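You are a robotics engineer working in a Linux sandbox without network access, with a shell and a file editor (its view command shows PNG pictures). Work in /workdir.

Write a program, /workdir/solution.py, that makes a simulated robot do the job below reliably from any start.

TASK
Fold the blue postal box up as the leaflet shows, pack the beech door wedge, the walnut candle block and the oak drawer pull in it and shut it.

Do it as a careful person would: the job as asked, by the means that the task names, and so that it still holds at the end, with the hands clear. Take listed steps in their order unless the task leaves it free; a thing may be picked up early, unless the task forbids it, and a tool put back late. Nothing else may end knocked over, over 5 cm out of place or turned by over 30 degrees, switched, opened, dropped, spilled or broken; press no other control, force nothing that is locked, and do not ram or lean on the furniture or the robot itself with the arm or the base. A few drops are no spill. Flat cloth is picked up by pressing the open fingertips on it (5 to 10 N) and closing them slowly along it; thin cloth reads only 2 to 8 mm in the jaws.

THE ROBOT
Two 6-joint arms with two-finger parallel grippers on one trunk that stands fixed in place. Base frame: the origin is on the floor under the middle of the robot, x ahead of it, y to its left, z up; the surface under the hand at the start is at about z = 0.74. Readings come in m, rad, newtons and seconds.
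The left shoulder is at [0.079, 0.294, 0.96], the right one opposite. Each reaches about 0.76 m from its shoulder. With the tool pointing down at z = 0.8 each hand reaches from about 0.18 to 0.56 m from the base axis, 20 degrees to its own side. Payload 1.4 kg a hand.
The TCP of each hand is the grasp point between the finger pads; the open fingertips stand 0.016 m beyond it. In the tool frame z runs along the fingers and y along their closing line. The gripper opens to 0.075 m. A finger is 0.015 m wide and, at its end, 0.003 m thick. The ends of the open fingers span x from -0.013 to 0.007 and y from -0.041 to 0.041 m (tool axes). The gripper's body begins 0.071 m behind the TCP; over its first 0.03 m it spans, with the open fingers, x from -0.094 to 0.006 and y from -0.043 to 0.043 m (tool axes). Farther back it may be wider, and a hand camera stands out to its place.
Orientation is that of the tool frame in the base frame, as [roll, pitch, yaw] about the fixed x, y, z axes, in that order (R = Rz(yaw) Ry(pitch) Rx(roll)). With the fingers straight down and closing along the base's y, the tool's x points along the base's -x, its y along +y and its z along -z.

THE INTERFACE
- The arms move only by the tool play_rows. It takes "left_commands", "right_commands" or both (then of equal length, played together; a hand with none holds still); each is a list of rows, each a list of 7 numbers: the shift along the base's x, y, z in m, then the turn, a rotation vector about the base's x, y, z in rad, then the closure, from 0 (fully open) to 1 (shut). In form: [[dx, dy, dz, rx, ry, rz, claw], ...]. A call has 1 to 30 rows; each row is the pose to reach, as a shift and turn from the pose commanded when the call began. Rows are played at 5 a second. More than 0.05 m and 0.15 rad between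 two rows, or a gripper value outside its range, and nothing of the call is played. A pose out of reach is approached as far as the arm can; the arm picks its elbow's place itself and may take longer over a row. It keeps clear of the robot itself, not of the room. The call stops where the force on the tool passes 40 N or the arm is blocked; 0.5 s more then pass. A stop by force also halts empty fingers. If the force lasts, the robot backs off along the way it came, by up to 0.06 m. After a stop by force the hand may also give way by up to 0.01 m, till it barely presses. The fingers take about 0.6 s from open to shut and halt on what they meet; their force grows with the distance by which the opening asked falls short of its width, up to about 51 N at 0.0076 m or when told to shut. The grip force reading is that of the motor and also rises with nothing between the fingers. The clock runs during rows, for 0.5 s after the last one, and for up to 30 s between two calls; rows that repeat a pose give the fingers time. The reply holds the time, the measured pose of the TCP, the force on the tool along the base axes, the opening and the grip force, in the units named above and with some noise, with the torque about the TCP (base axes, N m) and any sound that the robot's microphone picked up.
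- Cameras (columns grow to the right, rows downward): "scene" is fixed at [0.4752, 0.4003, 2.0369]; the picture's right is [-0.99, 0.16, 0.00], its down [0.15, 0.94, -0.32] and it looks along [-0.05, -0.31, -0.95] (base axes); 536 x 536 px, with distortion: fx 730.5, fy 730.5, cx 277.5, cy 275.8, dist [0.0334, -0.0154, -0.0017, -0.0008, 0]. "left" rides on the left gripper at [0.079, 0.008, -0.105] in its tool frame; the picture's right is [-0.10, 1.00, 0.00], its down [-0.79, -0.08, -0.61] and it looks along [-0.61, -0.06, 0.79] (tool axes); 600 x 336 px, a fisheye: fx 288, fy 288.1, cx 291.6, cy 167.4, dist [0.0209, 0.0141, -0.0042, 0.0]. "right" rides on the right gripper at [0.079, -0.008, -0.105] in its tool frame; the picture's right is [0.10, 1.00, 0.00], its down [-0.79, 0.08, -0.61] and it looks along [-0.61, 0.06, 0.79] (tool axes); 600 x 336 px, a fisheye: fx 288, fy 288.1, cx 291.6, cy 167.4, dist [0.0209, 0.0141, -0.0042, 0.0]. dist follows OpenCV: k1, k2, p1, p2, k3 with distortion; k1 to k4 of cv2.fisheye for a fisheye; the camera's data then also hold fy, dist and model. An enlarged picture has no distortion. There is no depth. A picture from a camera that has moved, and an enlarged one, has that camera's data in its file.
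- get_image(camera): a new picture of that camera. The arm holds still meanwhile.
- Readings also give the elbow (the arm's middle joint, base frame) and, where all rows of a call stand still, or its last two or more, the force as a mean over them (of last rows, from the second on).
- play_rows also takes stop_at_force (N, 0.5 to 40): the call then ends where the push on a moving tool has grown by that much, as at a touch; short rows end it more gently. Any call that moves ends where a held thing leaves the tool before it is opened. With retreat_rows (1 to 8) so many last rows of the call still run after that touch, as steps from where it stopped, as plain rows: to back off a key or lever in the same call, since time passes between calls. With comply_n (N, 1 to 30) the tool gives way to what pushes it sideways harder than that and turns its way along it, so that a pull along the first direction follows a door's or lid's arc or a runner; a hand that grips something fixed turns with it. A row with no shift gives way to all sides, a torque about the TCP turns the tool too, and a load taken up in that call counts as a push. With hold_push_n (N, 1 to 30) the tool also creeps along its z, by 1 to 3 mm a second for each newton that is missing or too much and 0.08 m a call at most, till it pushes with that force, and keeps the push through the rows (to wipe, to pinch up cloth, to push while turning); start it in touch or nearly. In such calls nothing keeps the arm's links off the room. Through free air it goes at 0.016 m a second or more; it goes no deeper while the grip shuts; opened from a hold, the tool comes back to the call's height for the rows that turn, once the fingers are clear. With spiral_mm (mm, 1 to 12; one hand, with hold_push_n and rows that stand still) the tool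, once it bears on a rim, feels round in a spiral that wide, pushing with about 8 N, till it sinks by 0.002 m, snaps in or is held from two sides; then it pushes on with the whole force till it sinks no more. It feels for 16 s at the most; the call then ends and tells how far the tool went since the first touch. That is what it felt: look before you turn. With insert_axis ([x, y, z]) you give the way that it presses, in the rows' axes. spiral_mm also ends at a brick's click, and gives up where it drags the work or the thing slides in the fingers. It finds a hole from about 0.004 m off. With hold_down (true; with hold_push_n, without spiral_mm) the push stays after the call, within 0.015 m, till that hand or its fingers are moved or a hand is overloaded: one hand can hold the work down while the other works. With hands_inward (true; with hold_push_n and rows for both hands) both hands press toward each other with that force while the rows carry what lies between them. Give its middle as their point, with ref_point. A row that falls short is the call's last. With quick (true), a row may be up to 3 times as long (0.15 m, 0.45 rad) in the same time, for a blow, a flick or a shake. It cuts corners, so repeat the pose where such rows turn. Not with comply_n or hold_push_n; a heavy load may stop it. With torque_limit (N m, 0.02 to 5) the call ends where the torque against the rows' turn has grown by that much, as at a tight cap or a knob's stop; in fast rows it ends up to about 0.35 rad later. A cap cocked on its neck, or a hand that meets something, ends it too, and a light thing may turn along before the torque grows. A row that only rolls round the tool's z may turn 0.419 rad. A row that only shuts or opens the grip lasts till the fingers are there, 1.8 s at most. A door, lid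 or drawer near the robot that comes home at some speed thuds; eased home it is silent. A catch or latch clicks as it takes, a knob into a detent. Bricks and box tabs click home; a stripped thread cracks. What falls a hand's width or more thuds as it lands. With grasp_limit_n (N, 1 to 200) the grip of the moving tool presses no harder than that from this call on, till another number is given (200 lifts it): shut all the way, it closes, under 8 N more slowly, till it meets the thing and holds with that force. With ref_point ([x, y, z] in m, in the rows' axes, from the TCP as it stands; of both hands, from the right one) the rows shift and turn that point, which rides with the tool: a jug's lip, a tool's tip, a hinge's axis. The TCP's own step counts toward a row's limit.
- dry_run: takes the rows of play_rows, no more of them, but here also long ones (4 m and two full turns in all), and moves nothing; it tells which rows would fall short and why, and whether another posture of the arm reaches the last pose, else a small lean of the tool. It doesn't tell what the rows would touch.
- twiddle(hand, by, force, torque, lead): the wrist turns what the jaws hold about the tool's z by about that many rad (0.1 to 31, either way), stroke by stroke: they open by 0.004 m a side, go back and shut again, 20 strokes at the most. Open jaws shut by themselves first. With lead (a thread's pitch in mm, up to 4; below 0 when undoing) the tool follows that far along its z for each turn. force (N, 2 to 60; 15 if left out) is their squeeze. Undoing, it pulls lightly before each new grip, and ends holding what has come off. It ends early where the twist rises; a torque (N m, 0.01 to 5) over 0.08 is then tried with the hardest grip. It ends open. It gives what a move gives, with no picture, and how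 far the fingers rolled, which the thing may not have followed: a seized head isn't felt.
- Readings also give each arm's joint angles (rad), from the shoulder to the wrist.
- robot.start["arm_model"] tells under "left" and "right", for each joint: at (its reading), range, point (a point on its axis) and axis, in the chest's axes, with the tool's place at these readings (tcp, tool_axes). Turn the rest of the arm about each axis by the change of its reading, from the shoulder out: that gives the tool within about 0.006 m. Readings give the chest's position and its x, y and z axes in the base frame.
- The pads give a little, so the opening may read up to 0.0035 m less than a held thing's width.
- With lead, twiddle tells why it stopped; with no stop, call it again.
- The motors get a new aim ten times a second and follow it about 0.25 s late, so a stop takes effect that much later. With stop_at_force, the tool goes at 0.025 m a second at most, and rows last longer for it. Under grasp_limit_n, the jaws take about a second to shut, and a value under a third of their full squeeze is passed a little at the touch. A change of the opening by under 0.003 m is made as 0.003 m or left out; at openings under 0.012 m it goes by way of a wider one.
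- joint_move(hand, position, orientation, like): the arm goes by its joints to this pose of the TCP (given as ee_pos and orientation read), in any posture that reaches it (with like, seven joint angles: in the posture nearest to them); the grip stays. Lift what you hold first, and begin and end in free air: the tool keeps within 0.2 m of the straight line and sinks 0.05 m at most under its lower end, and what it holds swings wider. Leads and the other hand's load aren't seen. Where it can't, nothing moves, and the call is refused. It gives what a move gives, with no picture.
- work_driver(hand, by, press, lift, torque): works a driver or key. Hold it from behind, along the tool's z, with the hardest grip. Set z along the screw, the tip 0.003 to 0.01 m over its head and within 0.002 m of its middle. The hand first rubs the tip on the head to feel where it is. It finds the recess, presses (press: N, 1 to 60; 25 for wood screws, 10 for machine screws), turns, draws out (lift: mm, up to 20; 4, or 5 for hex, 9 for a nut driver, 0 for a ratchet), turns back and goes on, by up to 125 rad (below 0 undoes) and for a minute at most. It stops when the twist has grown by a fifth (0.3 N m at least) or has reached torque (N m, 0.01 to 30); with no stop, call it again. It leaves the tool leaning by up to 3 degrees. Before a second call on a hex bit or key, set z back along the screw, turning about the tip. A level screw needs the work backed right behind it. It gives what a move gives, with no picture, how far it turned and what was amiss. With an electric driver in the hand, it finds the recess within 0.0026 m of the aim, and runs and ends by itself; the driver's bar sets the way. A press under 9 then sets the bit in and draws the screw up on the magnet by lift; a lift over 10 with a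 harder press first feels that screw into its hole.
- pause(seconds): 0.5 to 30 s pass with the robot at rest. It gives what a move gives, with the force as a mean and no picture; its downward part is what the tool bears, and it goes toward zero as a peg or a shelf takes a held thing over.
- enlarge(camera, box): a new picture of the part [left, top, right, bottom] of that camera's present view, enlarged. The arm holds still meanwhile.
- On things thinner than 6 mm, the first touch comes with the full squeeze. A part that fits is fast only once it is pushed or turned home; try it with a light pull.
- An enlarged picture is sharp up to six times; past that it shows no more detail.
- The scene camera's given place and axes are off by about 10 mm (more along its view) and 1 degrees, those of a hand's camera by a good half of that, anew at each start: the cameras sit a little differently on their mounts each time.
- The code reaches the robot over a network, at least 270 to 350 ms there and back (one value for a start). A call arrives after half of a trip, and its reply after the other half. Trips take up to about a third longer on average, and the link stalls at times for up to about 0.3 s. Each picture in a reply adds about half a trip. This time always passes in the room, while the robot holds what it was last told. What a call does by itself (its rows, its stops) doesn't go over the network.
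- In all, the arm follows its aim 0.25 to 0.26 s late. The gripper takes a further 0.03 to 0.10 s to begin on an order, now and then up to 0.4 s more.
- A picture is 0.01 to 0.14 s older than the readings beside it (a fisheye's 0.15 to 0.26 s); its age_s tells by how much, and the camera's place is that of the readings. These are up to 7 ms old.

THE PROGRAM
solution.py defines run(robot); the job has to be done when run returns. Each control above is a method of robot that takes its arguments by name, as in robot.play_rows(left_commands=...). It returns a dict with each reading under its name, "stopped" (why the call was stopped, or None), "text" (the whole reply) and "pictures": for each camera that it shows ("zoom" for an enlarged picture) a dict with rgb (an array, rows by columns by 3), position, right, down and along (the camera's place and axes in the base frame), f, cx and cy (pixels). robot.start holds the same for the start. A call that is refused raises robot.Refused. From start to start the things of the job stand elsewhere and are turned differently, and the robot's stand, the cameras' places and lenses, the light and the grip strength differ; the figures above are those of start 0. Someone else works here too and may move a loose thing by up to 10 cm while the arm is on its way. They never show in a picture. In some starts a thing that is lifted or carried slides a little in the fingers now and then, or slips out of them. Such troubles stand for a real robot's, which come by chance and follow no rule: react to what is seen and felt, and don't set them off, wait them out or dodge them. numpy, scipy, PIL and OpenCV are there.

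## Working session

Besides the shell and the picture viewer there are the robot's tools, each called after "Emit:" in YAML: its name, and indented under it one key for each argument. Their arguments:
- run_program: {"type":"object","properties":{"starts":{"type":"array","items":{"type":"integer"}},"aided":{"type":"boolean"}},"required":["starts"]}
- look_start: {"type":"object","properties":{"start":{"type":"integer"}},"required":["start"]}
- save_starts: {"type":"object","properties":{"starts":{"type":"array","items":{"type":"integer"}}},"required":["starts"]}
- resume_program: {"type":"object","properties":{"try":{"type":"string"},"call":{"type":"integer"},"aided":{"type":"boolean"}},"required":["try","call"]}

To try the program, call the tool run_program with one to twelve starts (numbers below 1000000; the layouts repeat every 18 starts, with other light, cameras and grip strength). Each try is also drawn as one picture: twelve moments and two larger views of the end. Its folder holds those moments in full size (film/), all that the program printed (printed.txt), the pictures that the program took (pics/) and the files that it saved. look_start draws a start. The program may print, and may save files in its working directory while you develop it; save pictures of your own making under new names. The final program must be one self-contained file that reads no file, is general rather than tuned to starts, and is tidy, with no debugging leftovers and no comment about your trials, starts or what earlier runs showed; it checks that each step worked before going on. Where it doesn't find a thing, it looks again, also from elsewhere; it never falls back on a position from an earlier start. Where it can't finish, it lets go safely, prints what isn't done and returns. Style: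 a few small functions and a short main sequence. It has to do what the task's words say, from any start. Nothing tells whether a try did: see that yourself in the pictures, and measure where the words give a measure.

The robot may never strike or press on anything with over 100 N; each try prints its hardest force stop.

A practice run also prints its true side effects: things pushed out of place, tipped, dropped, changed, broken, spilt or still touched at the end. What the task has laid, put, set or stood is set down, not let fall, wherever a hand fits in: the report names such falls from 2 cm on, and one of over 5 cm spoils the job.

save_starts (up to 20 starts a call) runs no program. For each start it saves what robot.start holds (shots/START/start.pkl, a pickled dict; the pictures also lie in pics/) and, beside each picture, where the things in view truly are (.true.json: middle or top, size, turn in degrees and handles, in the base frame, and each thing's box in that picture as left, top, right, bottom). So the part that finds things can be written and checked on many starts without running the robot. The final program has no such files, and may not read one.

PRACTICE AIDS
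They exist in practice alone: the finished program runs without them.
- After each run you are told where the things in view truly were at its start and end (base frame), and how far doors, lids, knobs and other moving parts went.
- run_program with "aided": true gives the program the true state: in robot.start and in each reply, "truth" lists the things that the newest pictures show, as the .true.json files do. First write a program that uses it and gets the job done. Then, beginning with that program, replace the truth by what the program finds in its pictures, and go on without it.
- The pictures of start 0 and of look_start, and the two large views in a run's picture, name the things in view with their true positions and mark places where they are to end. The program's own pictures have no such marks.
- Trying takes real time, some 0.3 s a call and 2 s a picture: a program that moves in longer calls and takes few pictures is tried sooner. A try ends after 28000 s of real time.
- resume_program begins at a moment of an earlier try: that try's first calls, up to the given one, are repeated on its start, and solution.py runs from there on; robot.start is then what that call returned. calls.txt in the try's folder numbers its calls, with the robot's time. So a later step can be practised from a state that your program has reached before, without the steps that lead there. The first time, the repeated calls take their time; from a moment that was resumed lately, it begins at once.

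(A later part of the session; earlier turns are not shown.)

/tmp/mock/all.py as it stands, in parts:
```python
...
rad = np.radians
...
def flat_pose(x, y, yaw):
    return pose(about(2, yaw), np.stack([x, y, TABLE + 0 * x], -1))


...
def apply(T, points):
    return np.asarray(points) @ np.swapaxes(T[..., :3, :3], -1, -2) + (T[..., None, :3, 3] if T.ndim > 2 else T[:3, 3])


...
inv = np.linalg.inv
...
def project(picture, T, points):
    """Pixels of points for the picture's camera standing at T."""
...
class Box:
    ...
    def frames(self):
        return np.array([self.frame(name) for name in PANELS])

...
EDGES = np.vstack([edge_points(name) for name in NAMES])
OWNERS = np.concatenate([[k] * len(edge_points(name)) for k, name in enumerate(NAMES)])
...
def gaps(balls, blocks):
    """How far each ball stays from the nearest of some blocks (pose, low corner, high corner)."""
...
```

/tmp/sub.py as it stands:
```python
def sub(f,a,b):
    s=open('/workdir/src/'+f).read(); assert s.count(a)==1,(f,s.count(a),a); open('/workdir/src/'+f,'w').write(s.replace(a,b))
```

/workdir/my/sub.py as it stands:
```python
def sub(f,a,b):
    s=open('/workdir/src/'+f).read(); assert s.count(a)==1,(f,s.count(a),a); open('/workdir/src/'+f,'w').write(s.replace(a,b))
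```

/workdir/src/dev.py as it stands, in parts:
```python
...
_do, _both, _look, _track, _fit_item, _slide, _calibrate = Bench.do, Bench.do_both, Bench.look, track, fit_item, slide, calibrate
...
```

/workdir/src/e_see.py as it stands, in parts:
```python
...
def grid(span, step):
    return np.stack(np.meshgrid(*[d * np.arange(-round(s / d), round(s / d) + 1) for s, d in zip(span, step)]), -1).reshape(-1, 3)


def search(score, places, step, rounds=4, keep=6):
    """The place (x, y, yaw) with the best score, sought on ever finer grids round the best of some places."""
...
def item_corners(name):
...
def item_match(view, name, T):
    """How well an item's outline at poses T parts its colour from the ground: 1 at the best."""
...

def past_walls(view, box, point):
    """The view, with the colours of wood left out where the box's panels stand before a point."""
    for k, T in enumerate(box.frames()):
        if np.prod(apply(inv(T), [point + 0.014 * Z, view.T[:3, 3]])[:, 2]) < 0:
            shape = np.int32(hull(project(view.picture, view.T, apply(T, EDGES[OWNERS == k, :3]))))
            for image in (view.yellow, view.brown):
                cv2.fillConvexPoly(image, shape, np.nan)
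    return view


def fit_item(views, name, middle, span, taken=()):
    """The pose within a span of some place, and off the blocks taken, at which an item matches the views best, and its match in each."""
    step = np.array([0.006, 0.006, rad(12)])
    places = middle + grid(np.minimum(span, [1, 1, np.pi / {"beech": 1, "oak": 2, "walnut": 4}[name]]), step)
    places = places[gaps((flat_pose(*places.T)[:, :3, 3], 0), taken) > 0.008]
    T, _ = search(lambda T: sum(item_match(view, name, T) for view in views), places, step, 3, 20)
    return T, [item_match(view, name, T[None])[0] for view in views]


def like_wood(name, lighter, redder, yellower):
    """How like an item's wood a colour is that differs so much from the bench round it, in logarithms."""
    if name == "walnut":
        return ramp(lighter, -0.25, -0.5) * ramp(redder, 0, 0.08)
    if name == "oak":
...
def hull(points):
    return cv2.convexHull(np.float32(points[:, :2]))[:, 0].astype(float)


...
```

```bash
cd /workdir; cat src/k_fold.py
```

```text
# ---------------------------------------------------------------- side walls, wings and flap

# For each kind of panel: how far it is bent (degrees), for how long (s), and at what angle it must rest at least.
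FOLDS = {"side": (150, 12, 77), "ear": (158, 5, 84), "wing": (165, 5, 92), "flap": (100, 0.5, 42)}


def kind(name):
    return name.strip("+-").split()[-1]


def sprung(angle):
    """Where a crease comes to rest that was bent so far."""
    return 0.57 * (angle - rad(12))


def stays_up(bench, name):
    """Whether a panel rests steeply enough; a little less will do each time that it has been bent again."""
    return bench.box.angles[name] > rad(FOLDS[kind(name)][2] - 3 * max(bench.bends[name] - 1, 0))


def fold_each(bench, names, task_of, fold):
    """Folds panels till they stay up, always the one within the best reach first."""
    for _ in range(3 * len(names)):
        names = [name for name in names if not stays_up(bench, name)]
        if not names:
            return
        tasks = [task_of(bench.box, name) for name in names]
        fold(bench, bench.plan(max(tasks, key=lambda task: bench.plan_at(bench.box.T, task).room)))
    raise Failed("a panel doesn't stay up")


class Nip:
    """The jaws stand across a crease: the inner finger pins the card, the outer one takes the panel up and over."""

    def __init__(self, name, yaw, pitch, along):
        self.name, self.yaw, self.pitch, self.along = name, yaw, pitch, along

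    def stroke(self, box, back, rolls, widths, press=0, lift=0, inward=0, height=0, squeeze=0, speed=0.05):
        """The inner finger stands so far back from the crease, and the hand rolls about its tip."""
        rolls, widths, press, lift, inward, height = np.broadcast_arrays(*map(np.atleast_1d, (rolls, widths, press, lift, inward, height)))
        none = np.zeros(len(rolls))
        R = leaning(self.yaw + none, np.pi + none, rolls) @ about(1, self.pitch)
        points = np.c_[none - back, none + self.along, CARD / 2 + height + corner_drop(R) + 0.002 * np.sin(rolls).clip(0)]
        pushes = np.c_[-inward, none, lift - press, none, -(press + lift) * widths / 2 * np.cos(rolls), none]
        return stroke(box.crease(self.name), R, points, widths, pushes, speed, -X)._replace(widths=widths - squeeze)


def nip_task(box, name):
    middle, aside = (0.225 * box.crease(name)[1, 1], 0.02) if kind(name) == "wing" else (0, 0.04)
    nips = [Nip(name, yaw, pitch, middle + along) for along in (0, aside, -aside) for yaw in rad([90, -90]) for pitch in rad([0, 15, -15])]
    return Task([Work([n.stroke(box, 0.025, 0, JAW, height=0.055), n.stroke(box, 0.025, rad([0, 30, 15]), [0.07, 0.06, 0.02], 28, 4, 4)],
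                      None, None, n.pitch ** 2 / 25, n) for n in nips], [name])


def nip_over(bench, arm, nip, back, roll):
    """Shuts the jaws on a raised panel till it is bent as far as its kind needs, and keeps it so."""
    bend, dwell, _ = FOLDS[kind(nip.name)]
    bend = rad(bend)
    last = max(back * np.cos(roll) + depth(nip.name) * np.cos(bend - roll) + 0.0015, back * np.sin(bend) / np.sin(bend - roll))
    widths = np.linspace(arm.width, min(last, arm.width), 5)[1:]
    rolls = np.interp(widths, [back, back + 0.02], [roll, roll if roll > 0.5 else roll / 2])
    bench.do(arm, nip.stroke(bench.box, back, rolls, widths, 25, inward=3, speed=0.02), grasp_limit_n=15)
    bench.hands.wait(dwell)
    bench.box.angles[nip.name] = sprung(bend)
    bench.bends[nip.name] += 1


def nip_once(bench, arm, nip, dig):
    """Bends a panel a stage further: first by friction at its edge, then from below. The outer finger presses down with dig."""
    box, r, rest = bench.box, depth(nip.name), bench.box.angles[nip.name]
    flat, tilt = rest < rad(4), rad(-2.5)
    back = min(JAW - r * np.cos(rest) - 0.005, r + 0.004)
    log("NIP", nip.name, round(np.degrees(rest)), 12, 2, "dig", dig, "toward %.2f" % ((box.T @ box.crease(nip.name))[:2, 0] @ unit((arm.tip()[:3, 3] - arm.foot)[:2])), "far %.2f" % np.linalg.norm((arm.tip()[:3, 3] - arm.foot)[:2]), "pitch %.0f" % np.degrees(nip.pitch))
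    edge, roll, least = back + r * np.cos(rest), np.arctan2(0.013, back), rest - rad(6)
    bench.expect(nip.name, 2 * rest + rad(8), least, rad(112))
    bench.do(arm, chain(nip.stroke(box, back, tilt, JAW, height=[0.012, 0.005]),
                        nip.stroke(box, back, tilt, [JAW, edge, edge, edge], [3, 6, 14, 21], [-1, -3, -dig, -dig]),
                        nip.stroke(box, back, tilt, edge, 25, -dig * flat, np.linspace(0, 2, 4), squeeze=0.008)),
             grasp_limit_n=12 if flat else 10)
    if rest < rad(45):
        back = np.clip(arm.width + 0.001 - r * np.cos(rest), back - 0.008, back)
        rolls = np.linspace(0, 5.8 * r if flat else rad(30), 4)
        widths = back * np.cos(rolls) + r * np.cos(np.arcsin(np.minimum(np.sin(rest) + back / r * np.sin(rolls), 0.8)))
        bench.do(arm, nip.stroke(box, back, rolls, widths, 28, [2, 5, 4, 4], 2, squeeze=0.011, speed=0.03))
        roll = rolls[-1]
        if flat and arm.width > widths[-1] - 0.0065:        # the edge didn't slip, which is easier felt than seen
            least = rad(6)
    if rest > rad(32):
        nip_over(bench, arm, nip, back, roll)
    widths = np.minimum(arm.width + np.array([0.005, 0.03, JAW, JAW]), JAW)
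    bench.do(arm, chain(nip.stroke(box, back, roll * np.array([1, 1, 0.5, 0]), widths, [24, 15, 10, 2]),
                        nip.stroke(box, back, 0, JAW, height=[0.004, 0.025])))
    bench.look(arm)
    bench.box.angles[nip.name] = max(bench.box.angles[nip.name], least)


def nip_up(bench, plan):
    """Raises a panel with one hand, till it stays up."""
    arm, nip = plan.arm, plan.work.how
    bench.begin(plan)
    rests = [-1, -1, -1, bench.box.angles[nip.name]]
    while rests[-1] > rests[-4] + rad(3) and not stays_up(bench, nip.name):
        nip_once(bench, arm, nip, 6 if rests[-1] < rad(4) and len(rests) % 2 else 3)
        rests.append(bench.box.angles[nip.name])
    bench.hands.line(arm, [raised(arm.tip(arm.goal), 0.045)], grasp_limit_n=200)
    if not stays_up(bench, nip.name):
        raise Failed("a panel doesn't come up")


# ---------------------------------------------------------------- the ears

class Ear:
    """The jaws stand astride an ear and turn with it about its crease, from the angle first to the angle last."""

    def __init__(self, name, flip, lean, first, last):
        self.name, self.flip, self.lean, self.first, self.last = name, flip, lean, first, last
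        self.cost = 0.012 * (last < rad(140)) + 0.016 * (rad(FOLDS["ear"][0]) - last) + 0.005 * np.linalg.norm(lean) + 0.008 * first

    def stroke(self, box, angles, width, height=0.032, slack=0):
        """With slack, the jaws allow for the side wall's leaning out."""
        side = "side" + self.name[-1]
        frame = box.folded({side: np.pi / 2}).crease(self.name)
        out = arc(1, angles) @ frame[:3, :3].T
        yaw = azimuth(arc(self.flip, np.maximum(angles, self.first)) @ frame[:3, :3].T)
        width = width + 0.03 * np.sin(self.first - np.array(angles)).clip(0)
        points = frame[:3, 3] * [1, 1, 0] + (0.039 + 0.005 * self.flip) * out + np.multiply.outer(height + 0 * yaw, Z)
        points += np.multiply.outer(slack * 0.045 * np.cos(box.angles[side]), PANELS[side][2])
        return Stroke(pose(upright(yaw) @ about(1, -(heading(yaw) @ self.lean)), points), width + 0 * yaw, wrench(0 * points), 0.07)

    def entering(self, box, above):
        return self.stroke(box, [box.angles[self.name]] * 2, 0.044, np.array([above, 0.032]), np.array([1, 0.7]))


def ear_task(box, name):
    side, end = 1 if name[-1] == "+" else -1, 1 if name[0] == "b" else -1
    holds = presses([[u, v, CARD] for u, v in ((-0.03 * side, -0.04 * end), (0, -0.11 * end), (0.05, -0.17), (-0.05, -0.17),
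                                               (0.06, 0.18), (-0.06, 0.18), (0.06, 0.27), (-0.06, 0.27))])
    start, until = box.angles[name], rad(FOLDS["ear"][0])
    ears = [Ear(name, flip, lean, first, last) for last in (until, rad(144), rad(110)) if last > min(1.75 * start + 0.3, until - 0.01)
            for first in (0, rad(45)) for flip in (1, -1) for lean in (0 * X, 0.3 * X, -0.3 * X, 0.3 * Y, -0.3 * Y)
            if last < until or lean[1] * end <= 0]      # leant over the crease, a finger would push the side wall out
    return Task([Work([ear.entering(box, 0.075), ear.stroke(box, np.linspace(start, ear.last, 7), 0.004),
                       ear.stroke(box, sprung(ear.last), 0.02, 0.075)], holds, -10 * Z, ear.cost, ear) for ear in ears],
                [name], [{name: angle} for angle in rad([45, 90, 135])])


def fold_ear(bench, plan):
    arm, ear = plan.arm, plan.work.how
    bench.begin(plan)
    box, start, rest = bench.box, bench.box.angles[ear.name], sprung(ear.last)
    bench.do(arm, ear.entering(box, 0.05))
    bench.expect(ear.name, rest, start - rad(6), rad(112))
    bench.hands.grip(arm, ear.stroke(box, start, 0.0035).widths[0])
    bench.do(arm, ear.stroke(box, np.linspace(start, ear.last, 12), 0.0035))
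    bench.hands.wait(FOLDS["ear"][1] * (4 if rad(140) < ear.last < rad(150) else 1))
    bench.bends[ear.name] += ear.last > rad(140)
    bench.do(arm, chain(ear.stroke(box, np.linspace(ear.last, rest, 6), np.linspace(0.0035, 0.016, 6)), ear.stroke(box, rest, 0.02, 0.075)))
    bench.end(plan)


# ---------------------------------------------------------------- raising the front wall

def behind_edge(front, bend, sink):
    """Where a fingertip stands behind the front wall's panels, so far under their far edge, in the frame of that wall's crease.

    The inner wall is turned by bend from the front wall."""
    slope = front + bend
    edge = arc(0.0508, front) + arc(0.0069, front + bend / 2) + arc(0.0491, slope) + arc(CARD / 2, slope - np.pi / 2)
    return edge - arc(sink, np.maximum(slope, np.pi / 2))


def bend_of(box):
    return box.angles["rim"] + box.angles["inner"]


def expect_front(bench, likely, most):
    """Tells the next look where the front wall may rest; its top may have been bent, too."""
    bench.box.angles["front"] = likely
    bench.guesses = [{"front": front, "rim": bend} for front in np.arange(0, most, rad(2.2)) for bend in rad(np.arange(0, 41, 4))]


class Pad:
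    """The pad of the outer finger at the far edge of the front wall's panels, in the frame of that wall's crease."""
    r, lift, press, until = 0.1068, 2.6, 11, rad(70)

    def __init__(self, R, along):
        self.R, self.along = R, along * Y

    def stroke(self, box, points, pushes=(0, 0, 0), speed=0.06):
        return stroke(box.crease("front"), self.R, points + self.along + corner_drop(self.R) * Z, 0.04, pushes, speed, X)

    def beside(self, *heights):
        return (self.r + 0.007) * X + np.outer(np.array(heights) - CARD / 2, Z)

    def lifting(self, box):
        """Lands beside the flat panels, presses on their edge and takes it up by friction."""
        up = rad([2, 10, 25, 45])
        pushes = arc(-self.press * np.array([1, 1, 0.7, 0.4]), 0.9 * up) + arc(self.lift * np.array([0.3, 0.8, 1, 1]), 0.9 * up + np.pi / 2)
        return [self.stroke(box, self.beside(0.015, 0.004, 0, 0), np.outer([0, 0, -3, -4], Z), 0.05),
                self.stroke(box, self.beside(0, 0, 0) - 0.007 * X, [[-4, 0, -3], [-8, 0, -3], [-self.press, 0, -2]], 0.02),
                self.stroke(box, arc(self.r - 0.003, up) - CARD / 2 * Z, pushes, 0.04), self.stroke(box, self.beside(0.04))]

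    def entering(self, box):
        """Gets under the raised edge."""
        return [self.stroke(box, self.beside(0.03, 0.003, 0.001), speed=0.06),
                self.stroke(box, self.beside(0.001, 0.001) - 0.007 * X, np.outer([-2, -self.lift - 1], X), 0.03)]

    def behind(self, box, fronts):
        """Where the pad's end is with the wall pushed to these angles, and its top giving way a little."""
        return behind_edge(fronts, bend_of(box) + rad(16), np.interp(fronts, rad([0, 30]), [0.007, 0.011]))

    def bending(self, box, fronts, offset=0):
        chords = fronts + bend_of(box) / 2 + rad(8)
        inward, onward = np.interp(chords, rad([10, 30, 55, 75]), [1.3, 1, 0.4, 0]), np.interp(chords, rad([35, 80]), [1.1, 0.7])
        return self.stroke(box, self.behind(box, fronts) + offset, self.lift * (arc(-inward, chords) + arc(onward, chords + np.pi / 2)))

    def leaving(self, box):
        back = self.behind(box, np.linspace(self.until - rad(10), rad(17), 5))
        return self.stroke(box, np.vstack([back, back[-1] * X + (self.r + 0.025) * Z]), speed=0.08)


def front_task(box):
    frame, works = box.crease("front"), []
    for along in (0, 0.018, -0.018):
        holds = presses(apply(frame, [[-back, along + aside, CARD / 2] for back in (0.085, 0.11) for aside in (0, 0.018, -0.018)]))
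        for yaw in (np.pi / 2, -np.pi / 2):
            for pitch in rad([0, 15, -15]):
                pad = Pad(leaning(yaw, 0, rad(5)) @ about(1, pitch), along)
                strokes = [pad.stroke(box, pad.beside(0.05)), pad.lifting(box)[2], pad.bending(box, rad([50, 70])), pad.leaving(box)]
                works.append(Work(strokes, holds, 0.6 * pad.press * frame[:3, 0] - 20 * Z, abs(pitch) / 140, pad))
    return Task(works, family("front"), [{"front": angle} for angle in rad([45, 60, 80])])


def break_front(bench, arm, pad):
    """Breaks the front wall's crease, so that a fingertip fits under the far edge."""
    for _ in range(5):
        if bench.box.angles["front"] + bend_of(bench.box) / 2 > rad(7):
            return
        expect_front(bench, rad(10), rad(24))
        for s in pad.lifting(bench.box):
            bench.do(arm, s, hold=20)
        bench.look(arm)
    raise Failed("the front wall doesn't come up")


def raise_front(bench):
    """Bends the front wall up till it stays well off the table."""
    if bench.box.angles["front"] > rad(22):
        return
    plan = bench.plan(front_task(bench.box))
    arm, pad = plan.arm, plan.work.how
    bench.begin(plan)
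    break_front(bench, arm, pad)
    box, offset = bench.box, np.zeros(3)
    fronts = np.linspace(box.angles["front"] - rad(6), pad.until, 5)
    expect_front(bench, sprung(pad.until), rad(46))
    for s in pad.entering(box):
        bench.do(arm, s, hold=HOLD)
    for step in np.c_[fronts[:-1], fronts[1:]]:
        bench.do(arm, pad.bending(box, step, offset), hold=HOLD)
        offset += 0.5 * (pad.behind(box, step)[1] - bench.place(arm, "front", 1)) * [1, 0, 1]
    bench.do(arm, pad.leaving(bench.box), hold=10)
    bench.end(plan)
    if bench.box.angles["front"] < rad(22):
        raise Failed("the front wall doesn't stay up")


# ---------------------------------------------------------------- rolling the inner wall over the ears

ROLLED = {name: rad(angle) for name, angle in (("front", 90), ("rim", 81), ("inner", 98), ("side+", 89), ("side-", 89),
                                               ("front ear+", 90), ("front ear-", 90))}


class Roller:
    """The inner finger raises the front wall and rolls its top over the ears, while the outer one backs the wall."""

    def __init__(self, R, anew):
        self.R, self.lean = R, rad(26) * anew       # anew: the top is bent over from an earlier try

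    def stroke(self, box, points, widths, pushes=(0, 0, 0), speed=0.06, side=0 * X, lean=0.0):
        return stroke(box.crease("front"), about(1, lean) @ self.R, np.array(points) + corner_drop(self.R) * Z, widths, pushes, speed, side)

    def on_top(self, bends, front=np.pi / 2):
        """Where the inner finger is with the inner wall turned so far: at first near the rim, whose crease has to give first."""
        sink = np.interp(bends, rad([100, 125, 145]), [0.029, 0.017, 0.012])
        return behind_edge(front, bends, sink) + np.outer(np.interp(bends, rad([60, 120]), [0.003, 0]), X)

    def raising(self, box):
        """Comes down behind the wall and pushes it upright; over a bent top, the inner finger has to be lifted after that."""
        angles = np.linspace(box.angles["front"], np.pi / 2, 4)
        if self.lean:
            x = arc(0.0508, angles)[:, 0]
            points = np.c_[np.r_[x[0] + [0.016, 0.016], x[1:] + 0.002, 0.002, 0.002], np.zeros(7), [0.11] + [0.036] * 6]
            return self.stroke(box, points, [JAW] * 6 + [0.046], np.outer([0, 0, 2, 3, 4, 4, 4], -X), side=X, lean=self.lean * (np.arange(7) > 4))
        points = self.on_top(bend_of(box) + 0 * angles, angles)
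        start = [[0.017, 0, 0.04], [0.017, 0, 0.002]] + np.maximum(arc(0.054, angles[0]) - points[0], 0) * X
        return self.stroke(box, np.vstack([points[0] + start, points]), 0.045, np.vstack([0 * X, 0 * X, arc(1.5, angles + np.pi / 2)]), side=-X)

    def rolling(self, box, bend, front, height, offset=0):
        """From the given height of the inner finger on; the outer one closes in only once it is below the wall's top."""
        lean = np.clip((height - 0.036) / 0.04, 0, self.lean)
        point = self.on_top(bend, front)
        push = arc(-np.interp(bend, rad([30, 70, 125]), [8.5, 7, 5]), bend) - np.interp(bend, rad([0, 50]), [3, 0]) * Z
        width = (0.002 + 0.0508 * np.cos(front) - point[0, 0]) / np.cos(lean) if height - 0.04 * lean < 0.043 else 0.05
        return self.stroke(box, point + offset, width, np.minimum(push, [2, 0, 9]), 0.04, -X, lean)

    def pinching(self, box, heights, press=0):
        return self.stroke(box, np.outer(heights, Z) - 0.0035 * X, 0, -press * Z, 0.03)

    def leaving(self, box):
        return self.stroke(box, np.outer([0.01, 0.015, 0.02, 0.09], Z), [0.03, 0.05, 0.07, 0.07], speed=0.08)

    def pressing(self, box, along, force):
        top = np.array([-0.006, along, 0.054])
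        return self.stroke(box, top + np.outer([0.012, 0, 0, 0, 0, 0.012], Z), 0.003, np.outer([0, 2, force, force, 0, 0], -Z))


def roll_task(box):
    holds = presses([[u, v, CARD] for v in (0.05, 0.11, 0.18, 0.26) for u in (0, 0.02, -0.02)])
    rollers = [Roller(upright(yaw) @ about(1, pitch), bend_of(box) > rad(60)) for yaw in (np.pi / 2, -np.pi / 2) for pitch in rad([0, 15, -15, 30, -30])]
    return Task([Work([roller.raising(box), *(roller.rolling(box, bend, np.pi / 2, 0.04) for bend in rad([90, 160])), roller.leaving(box)],
                      holds, np.array([0, -4.2, -HOLD]), abs(roller.R[2, 0]) / 140, roller) for roller in rollers],
                family("front"), [{"front": a, "rim": b, "inner": b} for a, b in rad([[45, 0], [90, 0], [90, 25], [90, 50]])])


def roll_to(bench, arm, roller, front, until, offset):
    """Bends the top in steps, each from where the finger has got to, with the front wall at a given angle; gives the last stroke."""
    bends = rad(np.arange(181))
    for _ in range(12):
        place = bench.place(arm, "front", -1) * [1, 0, 1]
        bend = bends[np.linalg.norm(roller.on_top(bends, front) - place, axis=1).argmin()]
        log("   BEND", round(np.degrees(front)), round(np.degrees(bend)), "place", np.round(place * 1e3)[::2], "offset", np.round(offset * 1e3)[::2])
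        if bend > until:
            return True
        aim = min(bend + rad(15 if rad(68) < bend < rad(115) else 25), until + rad(12))
        bench.do(arm, roller.rolling(bench.box, aim, front, place[2], offset), hold=HOLD)
        offset += 0.5 * (roller.on_top(aim, front)[0] - bench.place(arm, "front", -1)) * [1, 0, 1]
        offset.clip([-0.018, 0, -0.028], [0.025, 0, 0.01], offset)
    return False


def press_ears(bench, arm, roller, offset):
    """Presses the top down on the ears, which rights the side walls; the front wall is drawn off, lest it jam them."""
    place = bench.place(arm, "front", -1) * [1, 0, 1]
    out, farthest = min(place[0] + 0.003, -0.018), -0.015
    for _ in range(9):
        aim = np.array([out, 0, place[2] - 0.006])
        bench.do(arm, roller.stroke(bench.box, aim + offset, 0.05, [0.5, 0, -7], 0.04, -X), hold=HOLD)
        place = bench.place(arm, "front", -1) * [1, 0, 1]
        log("   PRESS place", np.round(place * 1e3)[::2], "out", round(out * 1e3), "offset", np.round(offset * 1e3)[::2])
        offset += (aim - place) * [0.9, 0, 0.5]
        if place[2] < 0.045:
            break
        if place[2] > aim[2] + 0.0035:
            out = np.clip(place[0] + 0.003, out, farthest)


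def roll_over(bench, arm, roller):
    """Turns the inner wall down over the ears and pinches it upright."""
    box, offset = bench.box, np.zeros(3)
    bench.do(arm, roller.raising(box), hold=HOLD)
    if not roller.lean and roll_to(bench, arm, roller, np.pi / 2, rad(68), offset):
        press_ears(bench, arm, roller, offset)
    if roll_to(bench, arm, roller, rad(87), rad(142), offset):
        bench.do(arm, roller.stroke(box, [[-0.012, 0, 0.01]], 0.03, -3 * Z), hold=HOLD)
        bench.hands.wait(2)
        bench.hands.grip(arm, 0)
        bench.do(arm, roller.pinching(box, [0.012, 0.018, 0.018], -4), hold=10)
        bench.hands.grip(arm, 0, grasp_limit_n=9)       # held gently, the tabs drop into the mouths of their slots
        bench.do(arm, roller.pinching(box, [0.018, 0.007, 0.007], 5), hold=10)
        bench.hands.wait(2)
        bench.hands.grip(arm, 0.016, grasp_limit_n=200)
    bench.do(arm, roller.leaving(box), hold=10)
    bench.box = box.folded({name: ROLLED[name] for name in ("front", "rim", "inner")})
    bench.guesses = [ROLLED] + [{"front": f, "rim": b, "inner": b} for f in rad(np.arange(36, 76, 3)) for b in rad(np.arange(0, 58, 3))]
    bench.look(arm)


def roll_front(bench):
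    """Rolls the front wall's top over the ears, and presses on it till both tabs have clicked home."""
    plan = bench.plan(roll_task(bench.box))
    arm, roller = plan.arm, plan.work.how
    bench.begin(plan)
    if bench.box.angles["front"] < rad(80):
        roll_over(bench, arm, roller)
        bench.hands.clicks *= bench.box.angles["front"] > rad(80)
    for along, force in ((0, 16), (0.045, 24), (-0.045, 24), (0, 30)):
        if bench.hands.clicks < 2 and bench.box.angles["front"] > rad(80):
            with suppress(Failed):
                bench.do(arm, roller.pressing(bench.box, along, force), hold=10)
    bench.end(plan)
    if bench.hands.clicks < 2 or bench.box.angles["front"] < rad(80):
        raise Failed("the inner wall's tabs don't click home")
    bench.locked = ROLLED
```

```bash
cd /workdir; cat src/m_lid.py; cat my/off.py; cat my/mock_all.sh
```

```text
# ---------------------------------------------------------------- the back wall and the lid

SHUT = {"back": rad(88), "lid": rad(93), "flap": rad(86), "wing+": rad(92), "wing-": rad(92)}


def lid_height(box):
    """How far the lid's end stands over the table."""
    return box.crease("flap")[2, 3]


class Closer:
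    """The hand that takes the lid over, leaning back; places are those of its front finger, from the back wall's crease."""

    def __init__(self, yaw, pitch, along):
        self.R, self.along, self.cost = leaning(yaw, 0, rad(31)) @ about(1, pitch), along, abs(pitch) / 150 + abs(along) / 30

    def stroke(self, box, points, widths=0, pushes=(0, 0, 0)):
        return stroke(box.crease("back"), self.R, np.array(points) + self.along * Y + corner_drop(self.R) * Z, widths, pushes, 0.07, -X)

    def lifting(self, box, angles, width, back=0, pull=0):
        """The jaws stand astride the flap and take the lid's end up."""
        angles, back = np.broadcast_arrays(np.atleast_1d(angles), back)
        R = about(1, -0.6 * angles) @ self.R
        points = arc(0.204, angles, self.along) - R[:, :, 2] * (0.018 + back[:, None])
        return stroke(box.crease("back"), R, points, width, arc(pull, angles + 0.6), 0.08)

    def entering(self, box):
        """Comes down over the flap's edge, and goes on along the flap."""
        R = about(1, -0.6 * box.angles["back"]) @ self.R
        edge = apply(inv(box.crease("back")) @ box.crease("flap"), arc(depth("flap"), box.angles["flap"], self.along))
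        return chain(stroke(box.crease("back"), R, edge - np.outer([0.028, 0], R[:, 2]), 0.036), self.lifting(box, box.angles["back"], 0.036))

    def freeing(self, box):
        return self.lifting(box, rad(32), 0.036, [0, 0, 0, 0.045])

    def raising(self, box):
        """From under the lid's end to the back wall, which it pushes upright."""
        low = np.clip(1e3 * lid_height(box) - 16, 30, 70)
        points = np.array([[235, 0, low + 5], [200, 0, low], [175, 0, low + 15], [150, 0, 110], [95, 0, 150], [45, 0, 150],
                           [20, 0, 100], [3, 0, 45], [3, 0, 45]]) / 1e3
        return self.stroke(box, points, 0, np.outer([0, 0, 1, 1, 1, 1.5, 2.5, 4, 4], -X))

    def leaving(self, box):
        return self.stroke(box, np.array([[30, 0, 70], [80, 0, 120], [150, 0, 140], [175, 0, 165]]) / 1e3)

    def pushing(self, box, angles, offset=0):
        """Behind the lid, with the back wall and the lid together bent so far."""
        angles = np.atleast_1d(angles)
        r = np.interp(angles, rad([45, 75, 100, 135, 145, 180]), [0.158, 0.138, 0.135, 0.074, 0.061, 0.058])
        points = arc(0.051, np.minimum(angles, np.pi / 2)) + arc(r, angles) + arc(0.004, angles - np.pi / 2)
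        return self.stroke(box, points - np.outer(np.interp(angles, rad([45, 75]), [0.018, 0]), Z) + offset,
                           np.interp(angles, rad([100, 135]), [0, 0.073]), arc(np.interp(angles, rad([110, 135]), [1.5, 0]), angles + np.pi / 2))

    def on_lid(self, box, x, z, pushes=(0, 0, 0)):
        """The front finger is on the lid, and the other one behind the back wall."""
        return self.stroke(box, [x, 0, z], 0.073, pushes)


CLOSERS = [Closer(*how) for how in product((np.pi / 2, -np.pi / 2), rad([0, 15, -15, 30, -30]), (0, 0.03, -0.03))]


def back_task(box):
    holds = presses([[u, v, CARD] for v in (0.02, -0.01) for u in (0, 0.025, -0.025)])
    return Task([Work([c.entering(box), c.lifting(box, rad([35, 68]), 0.02), c.freeing(box),
                       c.raising(box), c.leaving(box)], holds, -HOLD * Z, c.cost, c) for c in CLOSERS], family("back"), [{"back": a} for a in rad([30, 60, 90])], 0.003)


def break_back(bench, arm, closer):
    """Takes the lid's end up by the flap, so that it stays off the table."""
    box, start = bench.box, bench.box.angles["back"]
    bench.expect("back", rad(24), rad(-2), rad(50))
    bench.do(arm, closer.entering(box), hold=HOLD)
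    bench.hands.grip(arm, 0)
    bench.do(arm, closer.lifting(box, np.linspace(start, rad(68), 8)[1:], 0, pull=2), hold=HOLD)
    bench.hands.wait(3)
    bench.do(arm, closer.lifting(box, rad([60, 50, 40, 32]), 0), hold=HOLD)
    bench.do(arm, closer.freeing(box), hold=HOLD)
    bench.look(arm)


def raise_back(bench):
    """Pushes the back wall upright, and lets it come back to where it rests."""
    if bench.box.angles["back"] < rad(15) and bench.box.angles["flap"] < rad(30):
        nip_up(bench, bench.plan(nip_task(bench.box, "flap")))
    plan = bench.plan(back_task(bench.box))
    arm, closer = plan.arm, plan.work.how
    bench.begin(plan)
    if bench.box.angles["back"] < rad(15):
        break_back(bench, arm, closer)
    if lid_height(bench.box) > 0.05:
        bench.do(arm, closer.raising(bench.box), hold=HOLD)
        bench.expect("back", rad(40), rad(10), rad(60))
        bench.hands.wait(2)
        bench.do(arm, closer.leaving(bench.box), hold=HOLD)
    bench.end(plan)
    if bench.box.angles["back"] < rad(28):
        raise Failed("the back wall doesn't stay up")


class Tucker:
    """The hand that leans out over the front wall; places are those of its upper finger, from that wall's crease."""

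    def __init__(self, R, along):
        self.R, self.along = R, along

    def stroke(self, box, x, z, width=0, push=0, aside=0, lean=rad(22)):
        R = about(1, lean - np.arctan2(-self.R[0, 2], -self.R[2, 2])) @ self.R if lean else self.R
        return stroke(box.crease("front"), R, np.array([x, self.along + aside, z]) + corner_drop(R) * Z, width, -push * X, 0.08, -X)

    def holding(self, box):
        """The jaws' ends stand astride the wall's top corner."""
        return self.stroke(box, -0.006, 0.0535, 0.01, lean=0)

    def leaving(self, box):
        return chain(self.stroke(box, -0.003, 0.064, 0.02, lean=0), self.stroke(box, 0.03, 0.07, 0.02, lean=0), self.stroke(box, 0.045, 0.07))


def shut_task(box):
    holds = np.array([Tucker(leaning(yaw, 0, lean) @ about(1, pitch), along).holding(box).poses[0] for along, lean, pitch, yaw
                      in product((0, 0.025, -0.025), rad([42, 35]), rad([0, 15, -15, 30, -30]), rad([90, -90]))])
    return Task([Work([c.pushing(box, box.angles["back"] + box.angles["lid"], [0.04, 0, 0]), c.pushing(box, rad([75, 100, 120, 135, 156, 180]))],
                      holds, -HOLD * Z, c.cost, c) for c in CLOSERS],
                family("back"), [{"back": a, "lid": b} for a, b in rad([[60, 0], [90, 0], [90, 22], [90, 45]])], 0.003)


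def lower_lid(bench, arm, closer):
    """Takes the lid over till the flap hangs just before the front wall; gives how much higher the hand has to aim."""
    box, offset = bench.box, np.zeros(3)
    for angles in np.array_split(np.linspace(box.angles["back"] + box.angles["lid"], rad(135), 10), 4):
        bench.do(arm, closer.pushing(box, angles), hold=HOLD)
    for point in np.array([[-47, 0, 96], [-48, 0, 86], [-52, 0, 83]]) / 1e3:
        bench.do(arm, closer.on_lid(box, *(point + offset)[::2]), hold=HOLD)
        offset += 0.7 * (point - bench.place(arm, "back", -1)) * [1, 0, 1]
    return offset[2]


def tuck_flap(bench, arm, closer, tucker, offset):
    """One hand pushes the flap in behind the front wall, then the other one presses the lid down; tells whether it gave way."""
    box, other = bench.box, bench.hands.other(arm)
    for x, push in ((0.024, 0), (0.008, 2), (-0.005, 3), (-0.013, 3.5), (-0.015, 4)):
        bench.do_both({other: tucker.stroke(box, x, 0.068, 0, push), arm: closer.on_lid(box, -0.061, 0.079 + offset, -X)})
        offset += 0.6 * (0.079 - bench.place(arm, "back", -1)[2])
    for z, press, aside in ((0.073, 1, 0.006), (0.066, 4, -0.006), (0.063, 7, 0.006), (0.063, 10, 0)):
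        bench.do_both({other: tucker.stroke(box, -0.015, 0.064, 0, 4, aside), arm: closer.on_lid(box, -0.061, z + offset, -X - press * Z)})
    down = bench.place(arm, "back", -1)[2] < 0.069
    if not down:
        bench.do(arm, closer.on_lid(box, -0.061, 0.085))
    bench.do(other, chain(tucker.stroke(box, 0.005, 0.075), tucker.stroke(box, 0.05, 0.1)))
    return down


def shut_lid(bench):
    plan = bench.plan(shut_task(bench.box))
    bench.begin(plan, 0.01)
    arm, closer, other = plan.arm, plan.work.how, bench.hands.other(plan.arm)
    hold = inv(bench.box.crease("front")) @ plan.hold
    tucker, sprung_open = Tucker(hold[:3, :3], hold[1, 3]), [{"back": a, "lid": b} for a in rad(np.arange(40, 68, 2)) for b in rad(np.arange(30, 64, 2.5))]
    bench.guesses = sprung_open
    offset = lower_lid(bench, arm, closer)
    bench.hands.grip(other, 0.02)
    bench.do(other, tucker.leaving(bench.box))
    for _ in range(3):
        if tuck_flap(bench, arm, closer, tucker, offset):
            bench.do(arm, closer.on_lid(bench.box, -0.059, 0.054, -14 * Z))
            bench.box, bench.guesses = bench.box.folded(SHUT), [SHUT, SHUT | {"flap": rad(26)}]
            bench.look(other)
            if bench.box.angles["flap"] > rad(60):
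                break
            bench.do(arm, closer.on_lid(bench.box, -0.061, 0.082))
        bench.do(other, tucker.stroke(bench.box, 0.05, 0.07))
    bench.hands.wait(4)
    bench.do(arm, chain(closer.on_lid(bench.box, -0.055, 0.065), closer.on_lid(bench.box, -0.02, 0.13)))
    bench.guesses = [SHUT] + sprung_open
    bench.look(other)
    if bench.box.angles["back"] + bench.box.angles["lid"] < rad(172):
        raise Failed("the lid doesn't stay shut")
"""offline: exec the sources, then a snippet"""
import os,sys,numpy as np
os.makedirs('/tmp/mock',exist_ok=True); os.chdir('/tmp/mock')
import glob
src=''.join(open(f).read() for f in sorted(glob.glob('/workdir/src/[a-z]_*.py')))+open('/workdir/src/dev.py').read()+open('/workdir/my/vv.py').read()+open('/workdir/my/mock.py').read()+open('/workdir/my/lk.py').read()
open('/tmp/mock/all.py','w').write(src)
G={'__name__':'<run_path>'}; exec(compile(src,'/tmp/mock/all.py','exec'),G)
G['print']=print; G['log']=lambda *a:print(*[('%.3f'%x if isinstance(x,float) else x) for x in a]); G['publish']()
exec(compile(open('/workdir/'+sys.argv[1]).read() if len(sys.argv)>1 else sys.stdin.read(),'snip','exec'),G)
#!/bin/bash
cd /workdir; python3 my/off.py my/m2.py 0 1 2 3 4 5 6 7 8 > /tmp/m_a.txt 2>&1 &
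python3 my/off.py my/m2.py 9 10 11 12 13 14 15 16 17 > /tmp/m_b.txt 2>&1; wait; cat /tmp/m_a.txt /tmp/m_b.txt | sed -E "${1:-s/x/x/}" | cut -c1-330
```

```bash
cd /workdir; cp -r src /tmp/src_ctx12_start; PYTHONPATH=my python3 - <<'E'
from sub import sub
sub('e_see.py', '''def past_walls(view, box, point):
    """The view, with the colours of wood left out where the box's panels stand before a point."""
    for k, T in enumerate(box.frames()):
        if np.prod(apply(inv(T), [point + 0.014 * Z, view.T[:3, 3]])[:, 2]) < 0:
            shape = np.int32(hull(project(view.picture, view.T, apply(T, EDGES[OWNERS == k, :3]))))
            for image in (view.yellow, view.brown):
                cv2.fillConvexPoly(image, shape, np.nan)
    return view


def fit_item(views, name, middle, span, taken=()):
    """The pose within a span of some place, and off the blocks taken, at which an item matches the views best, and its match in each."""
    step = np.array([0.006, 0.006, rad(12)])
    places = middle + grid(np.minimum(span, [1, 1, np.pi / {"beech": 1, "oak": 2, "walnut": 4}[name]]), step)
    places = places[gaps((flat_pose(*places.T)[:, :3, 3], 0), taken) > 0.008]
    T, _ = search(lambda T: sum(item_match(view, name, T) for view in views), places, step, 3, 20)
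    return T, [item_match(view, name, T[None])[0] for view in views]
''', '''def past_walls(view, box, point):
    """The view, with the colours of wood left out where it shows the grey robot, or panels of the box that stand before a point."""
    grey = cv2.morphologyEx(np.uint8(np.abs(view.hue) < 0.07), cv2.MORPH_OPEN, np.ones((5, 5)))
    hidden = cv2.dilate(grey, np.ones((3, 3)))
    for k, T in enumerate(box.frames()):
        if np.prod(apply(inv(T), [point + 0.014 * Z, view.T[:3, 3]])[:, 2]) < 0:
            cv2.fillConvexPoly(hidden, np.int32(hull(project(view.picture, view.T, apply(T, EDGES[OWNERS == k, :3])))), 1)
    view.yellow[hidden > 0] = view.brown[hidden > 0] = np.nan
    return view


def fit_item(views, name, middle, span, taken=(), trust=0):
    """The pose within a span of some place, and off the blocks taken, at which an item matches the views best, and its match in each.

    A pose far from that place must match better by trust."""
    def score(T):
        moved = np.linalg.norm(apply(T, item_corners(name)) - apply(flat_pose(*middle), item_corners(name)), axis=-1).mean(-1)
        return sum(item_match(view, name, T) for view in views) - trust * np.tanh(moved / 0.012) ** 2
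    step = np.array([0.006, 0.006, rad(12)])
    places = middle + grid(np.minimum(span, [1, 1, np.pi / {"beech": 1, "oak": 2, "walnut": 4}[name]]), step)
    T, _ = search(score, places[gaps((flat_pose(*places.T)[:, :3, 3], 0), taken) > 0.008], step, 3, 20)
    return T, [item_match(view, name, T[None])[0] for view in views]
''')
sub('dev.py', '''def fit_item(views, name, middle, span, taken=()):
    r = _fit_item(views, name, middle, span, taken);''', '''def fit_item(views, name, middle, span, taken=(), trust=0):
    r = _fit_item(views, name, middle, span, taken, trust);''')
E
grep -l "left the tool" runs/06*/log.txt | head -30; grep -h "left the tool" runs/06*/log.txt | cut -c1-220 | head -20; cat my/r.sh
```

```text
runs/061_start1/log.txt
runs/061_start13/log.txt
runs/061_start2/log.txt
runs/061_start3/log.txt
runs/061_start6/log.txt
runs/061_start7/log.txt
runs/061_start8/log.txt
runs/061_start9/log.txt
runs/062_start1/log.txt
runs/062_start11/log.txt
runs/062_start12/log.txt
runs/062_start14/log.txt
runs/062_start17/log.txt
runs/062_start2/log.txt
runs/062_start3/log.txt
runs/062_start4/log.txt
runs/062_start5/log.txt
runs/062_start8/log.txt
runs/062_start9/log.txt
runs/066_start0/log.txt
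runs/066_start1/log.txt
runs/066_start13/log.txt
runs/066_start14/log.txt
runs/066_start15/log.txt
runs/066_start2/log.txt
runs/066_start3/log.txt
runs/066_start5/log.txt
runs/066_start7/log.txt
runs/066_start8/log.txt
runs/068_start0/log.txt
[294 674s] TEXT ['stopped in row 3 (left hand): the held thing left the tool; the commanded pose is now the measured one']
[189 433s] TEXT ['stopped in row 4 (right hand): the held thing left the tool; the commanded pose is now the measured one']
[160 425s] TEXT ['stopped in row 3 (left hand): the held thing left the tool; the commanded pose is now the measured one']
[175 460s] TEXT ['stopped in row 4 (left hand): the held thing left the tool; the commanded pose is now the measured one']
[211 542s] TEXT ['stopped in row 2 (left hand): the held thing left the tool; the commanded pose is now the measured one']
[192 449s] TEXT ['stopped in row 4 (left hand): the held thing left the tool; the commanded pose is now the measured one']
[156 378s] TEXT ['stopped in row 2 (left hand): the held thing left the tool; the commanded pose is now the measured one']
[193 477s] TEXT ['stopped in row 4 (right hand): the held thing left the tool; the commanded pose is now the measured one']
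[165 397s] TEXT ['stopped in row 2 (right hand): the held thing left the tool; the commanded pose is now the measured one']
[200 437s] TEXT ['stopped in row 4 (right hand): the held thing left the tool; the commanded pose is now the measured one']
[225 491s] TEXT ['stopped in row 2 (right hand): the held thing left the tool; the commanded pose is now the measured one']
[133 325s] TEXT ['stopped in row 10 (right hand): the held thing left the tool; the commanded pose is now the measured one']
[271 628s] TEXT ['stopped in row 3 (right hand): the held thing left the tool; the commanded pose is now the measured one']
[297 679s] TEXT ['stopped in row 5 (right hand): the held thing left the tool; the commanded pose is now the measured one']
[323 733s] TEXT ['stopped in row 4 (right hand): the held thing left the tool; the commanded pose is now the measured one']
[349 785s] TEXT ['stopped in row 4 (right hand): the held thing left the tool; the commanded pose is now the measured one']
[290 685s] TEXT ['stopped in row 5 (left hand): the held thing left the tool; the commanded pose is now the measured one']
[298 668s] TEXT ['stopped in row 5 (left hand): the held thing left the tool; the commanded pose is now the measured one']
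[324 718s] TEXT ['stopped in row 2 (left hand): the held thing left the tool; the commanded pose is now the measured one']
[254 597s] TEXT ['stopped in row 4 (left hand): the held thing left the tool; the commanded pose is now the measured one']
#!/bin/bash
# usage: r.sh run step [nlines] [skip] : terse log of a step
awk -v k="STEP $2" -v n=${3:-30} -v s=${4:-0} 'index($0,k){f=1} f && !/route|joint_move| bend |STEP/{if(++c>s) print; if(c>=n) exit}' /workdir/runs/$1/log.txt | sed -e 's/np.float64//g; s/array//g; s/  */ /g; s/\[ /[/g; s/ [0-9]*s\]/]/; s/\.0, 0)/)/; s/flex \[[^]]*\] \[[^]]*\] //; s/the force on the tool passed its limit at/force/; s/(the readings.*//; s/share //; s/frontE/fE/g; s/backE/bE/g; s/ HOLD.*//' | cut -c1-${5:-120}
```

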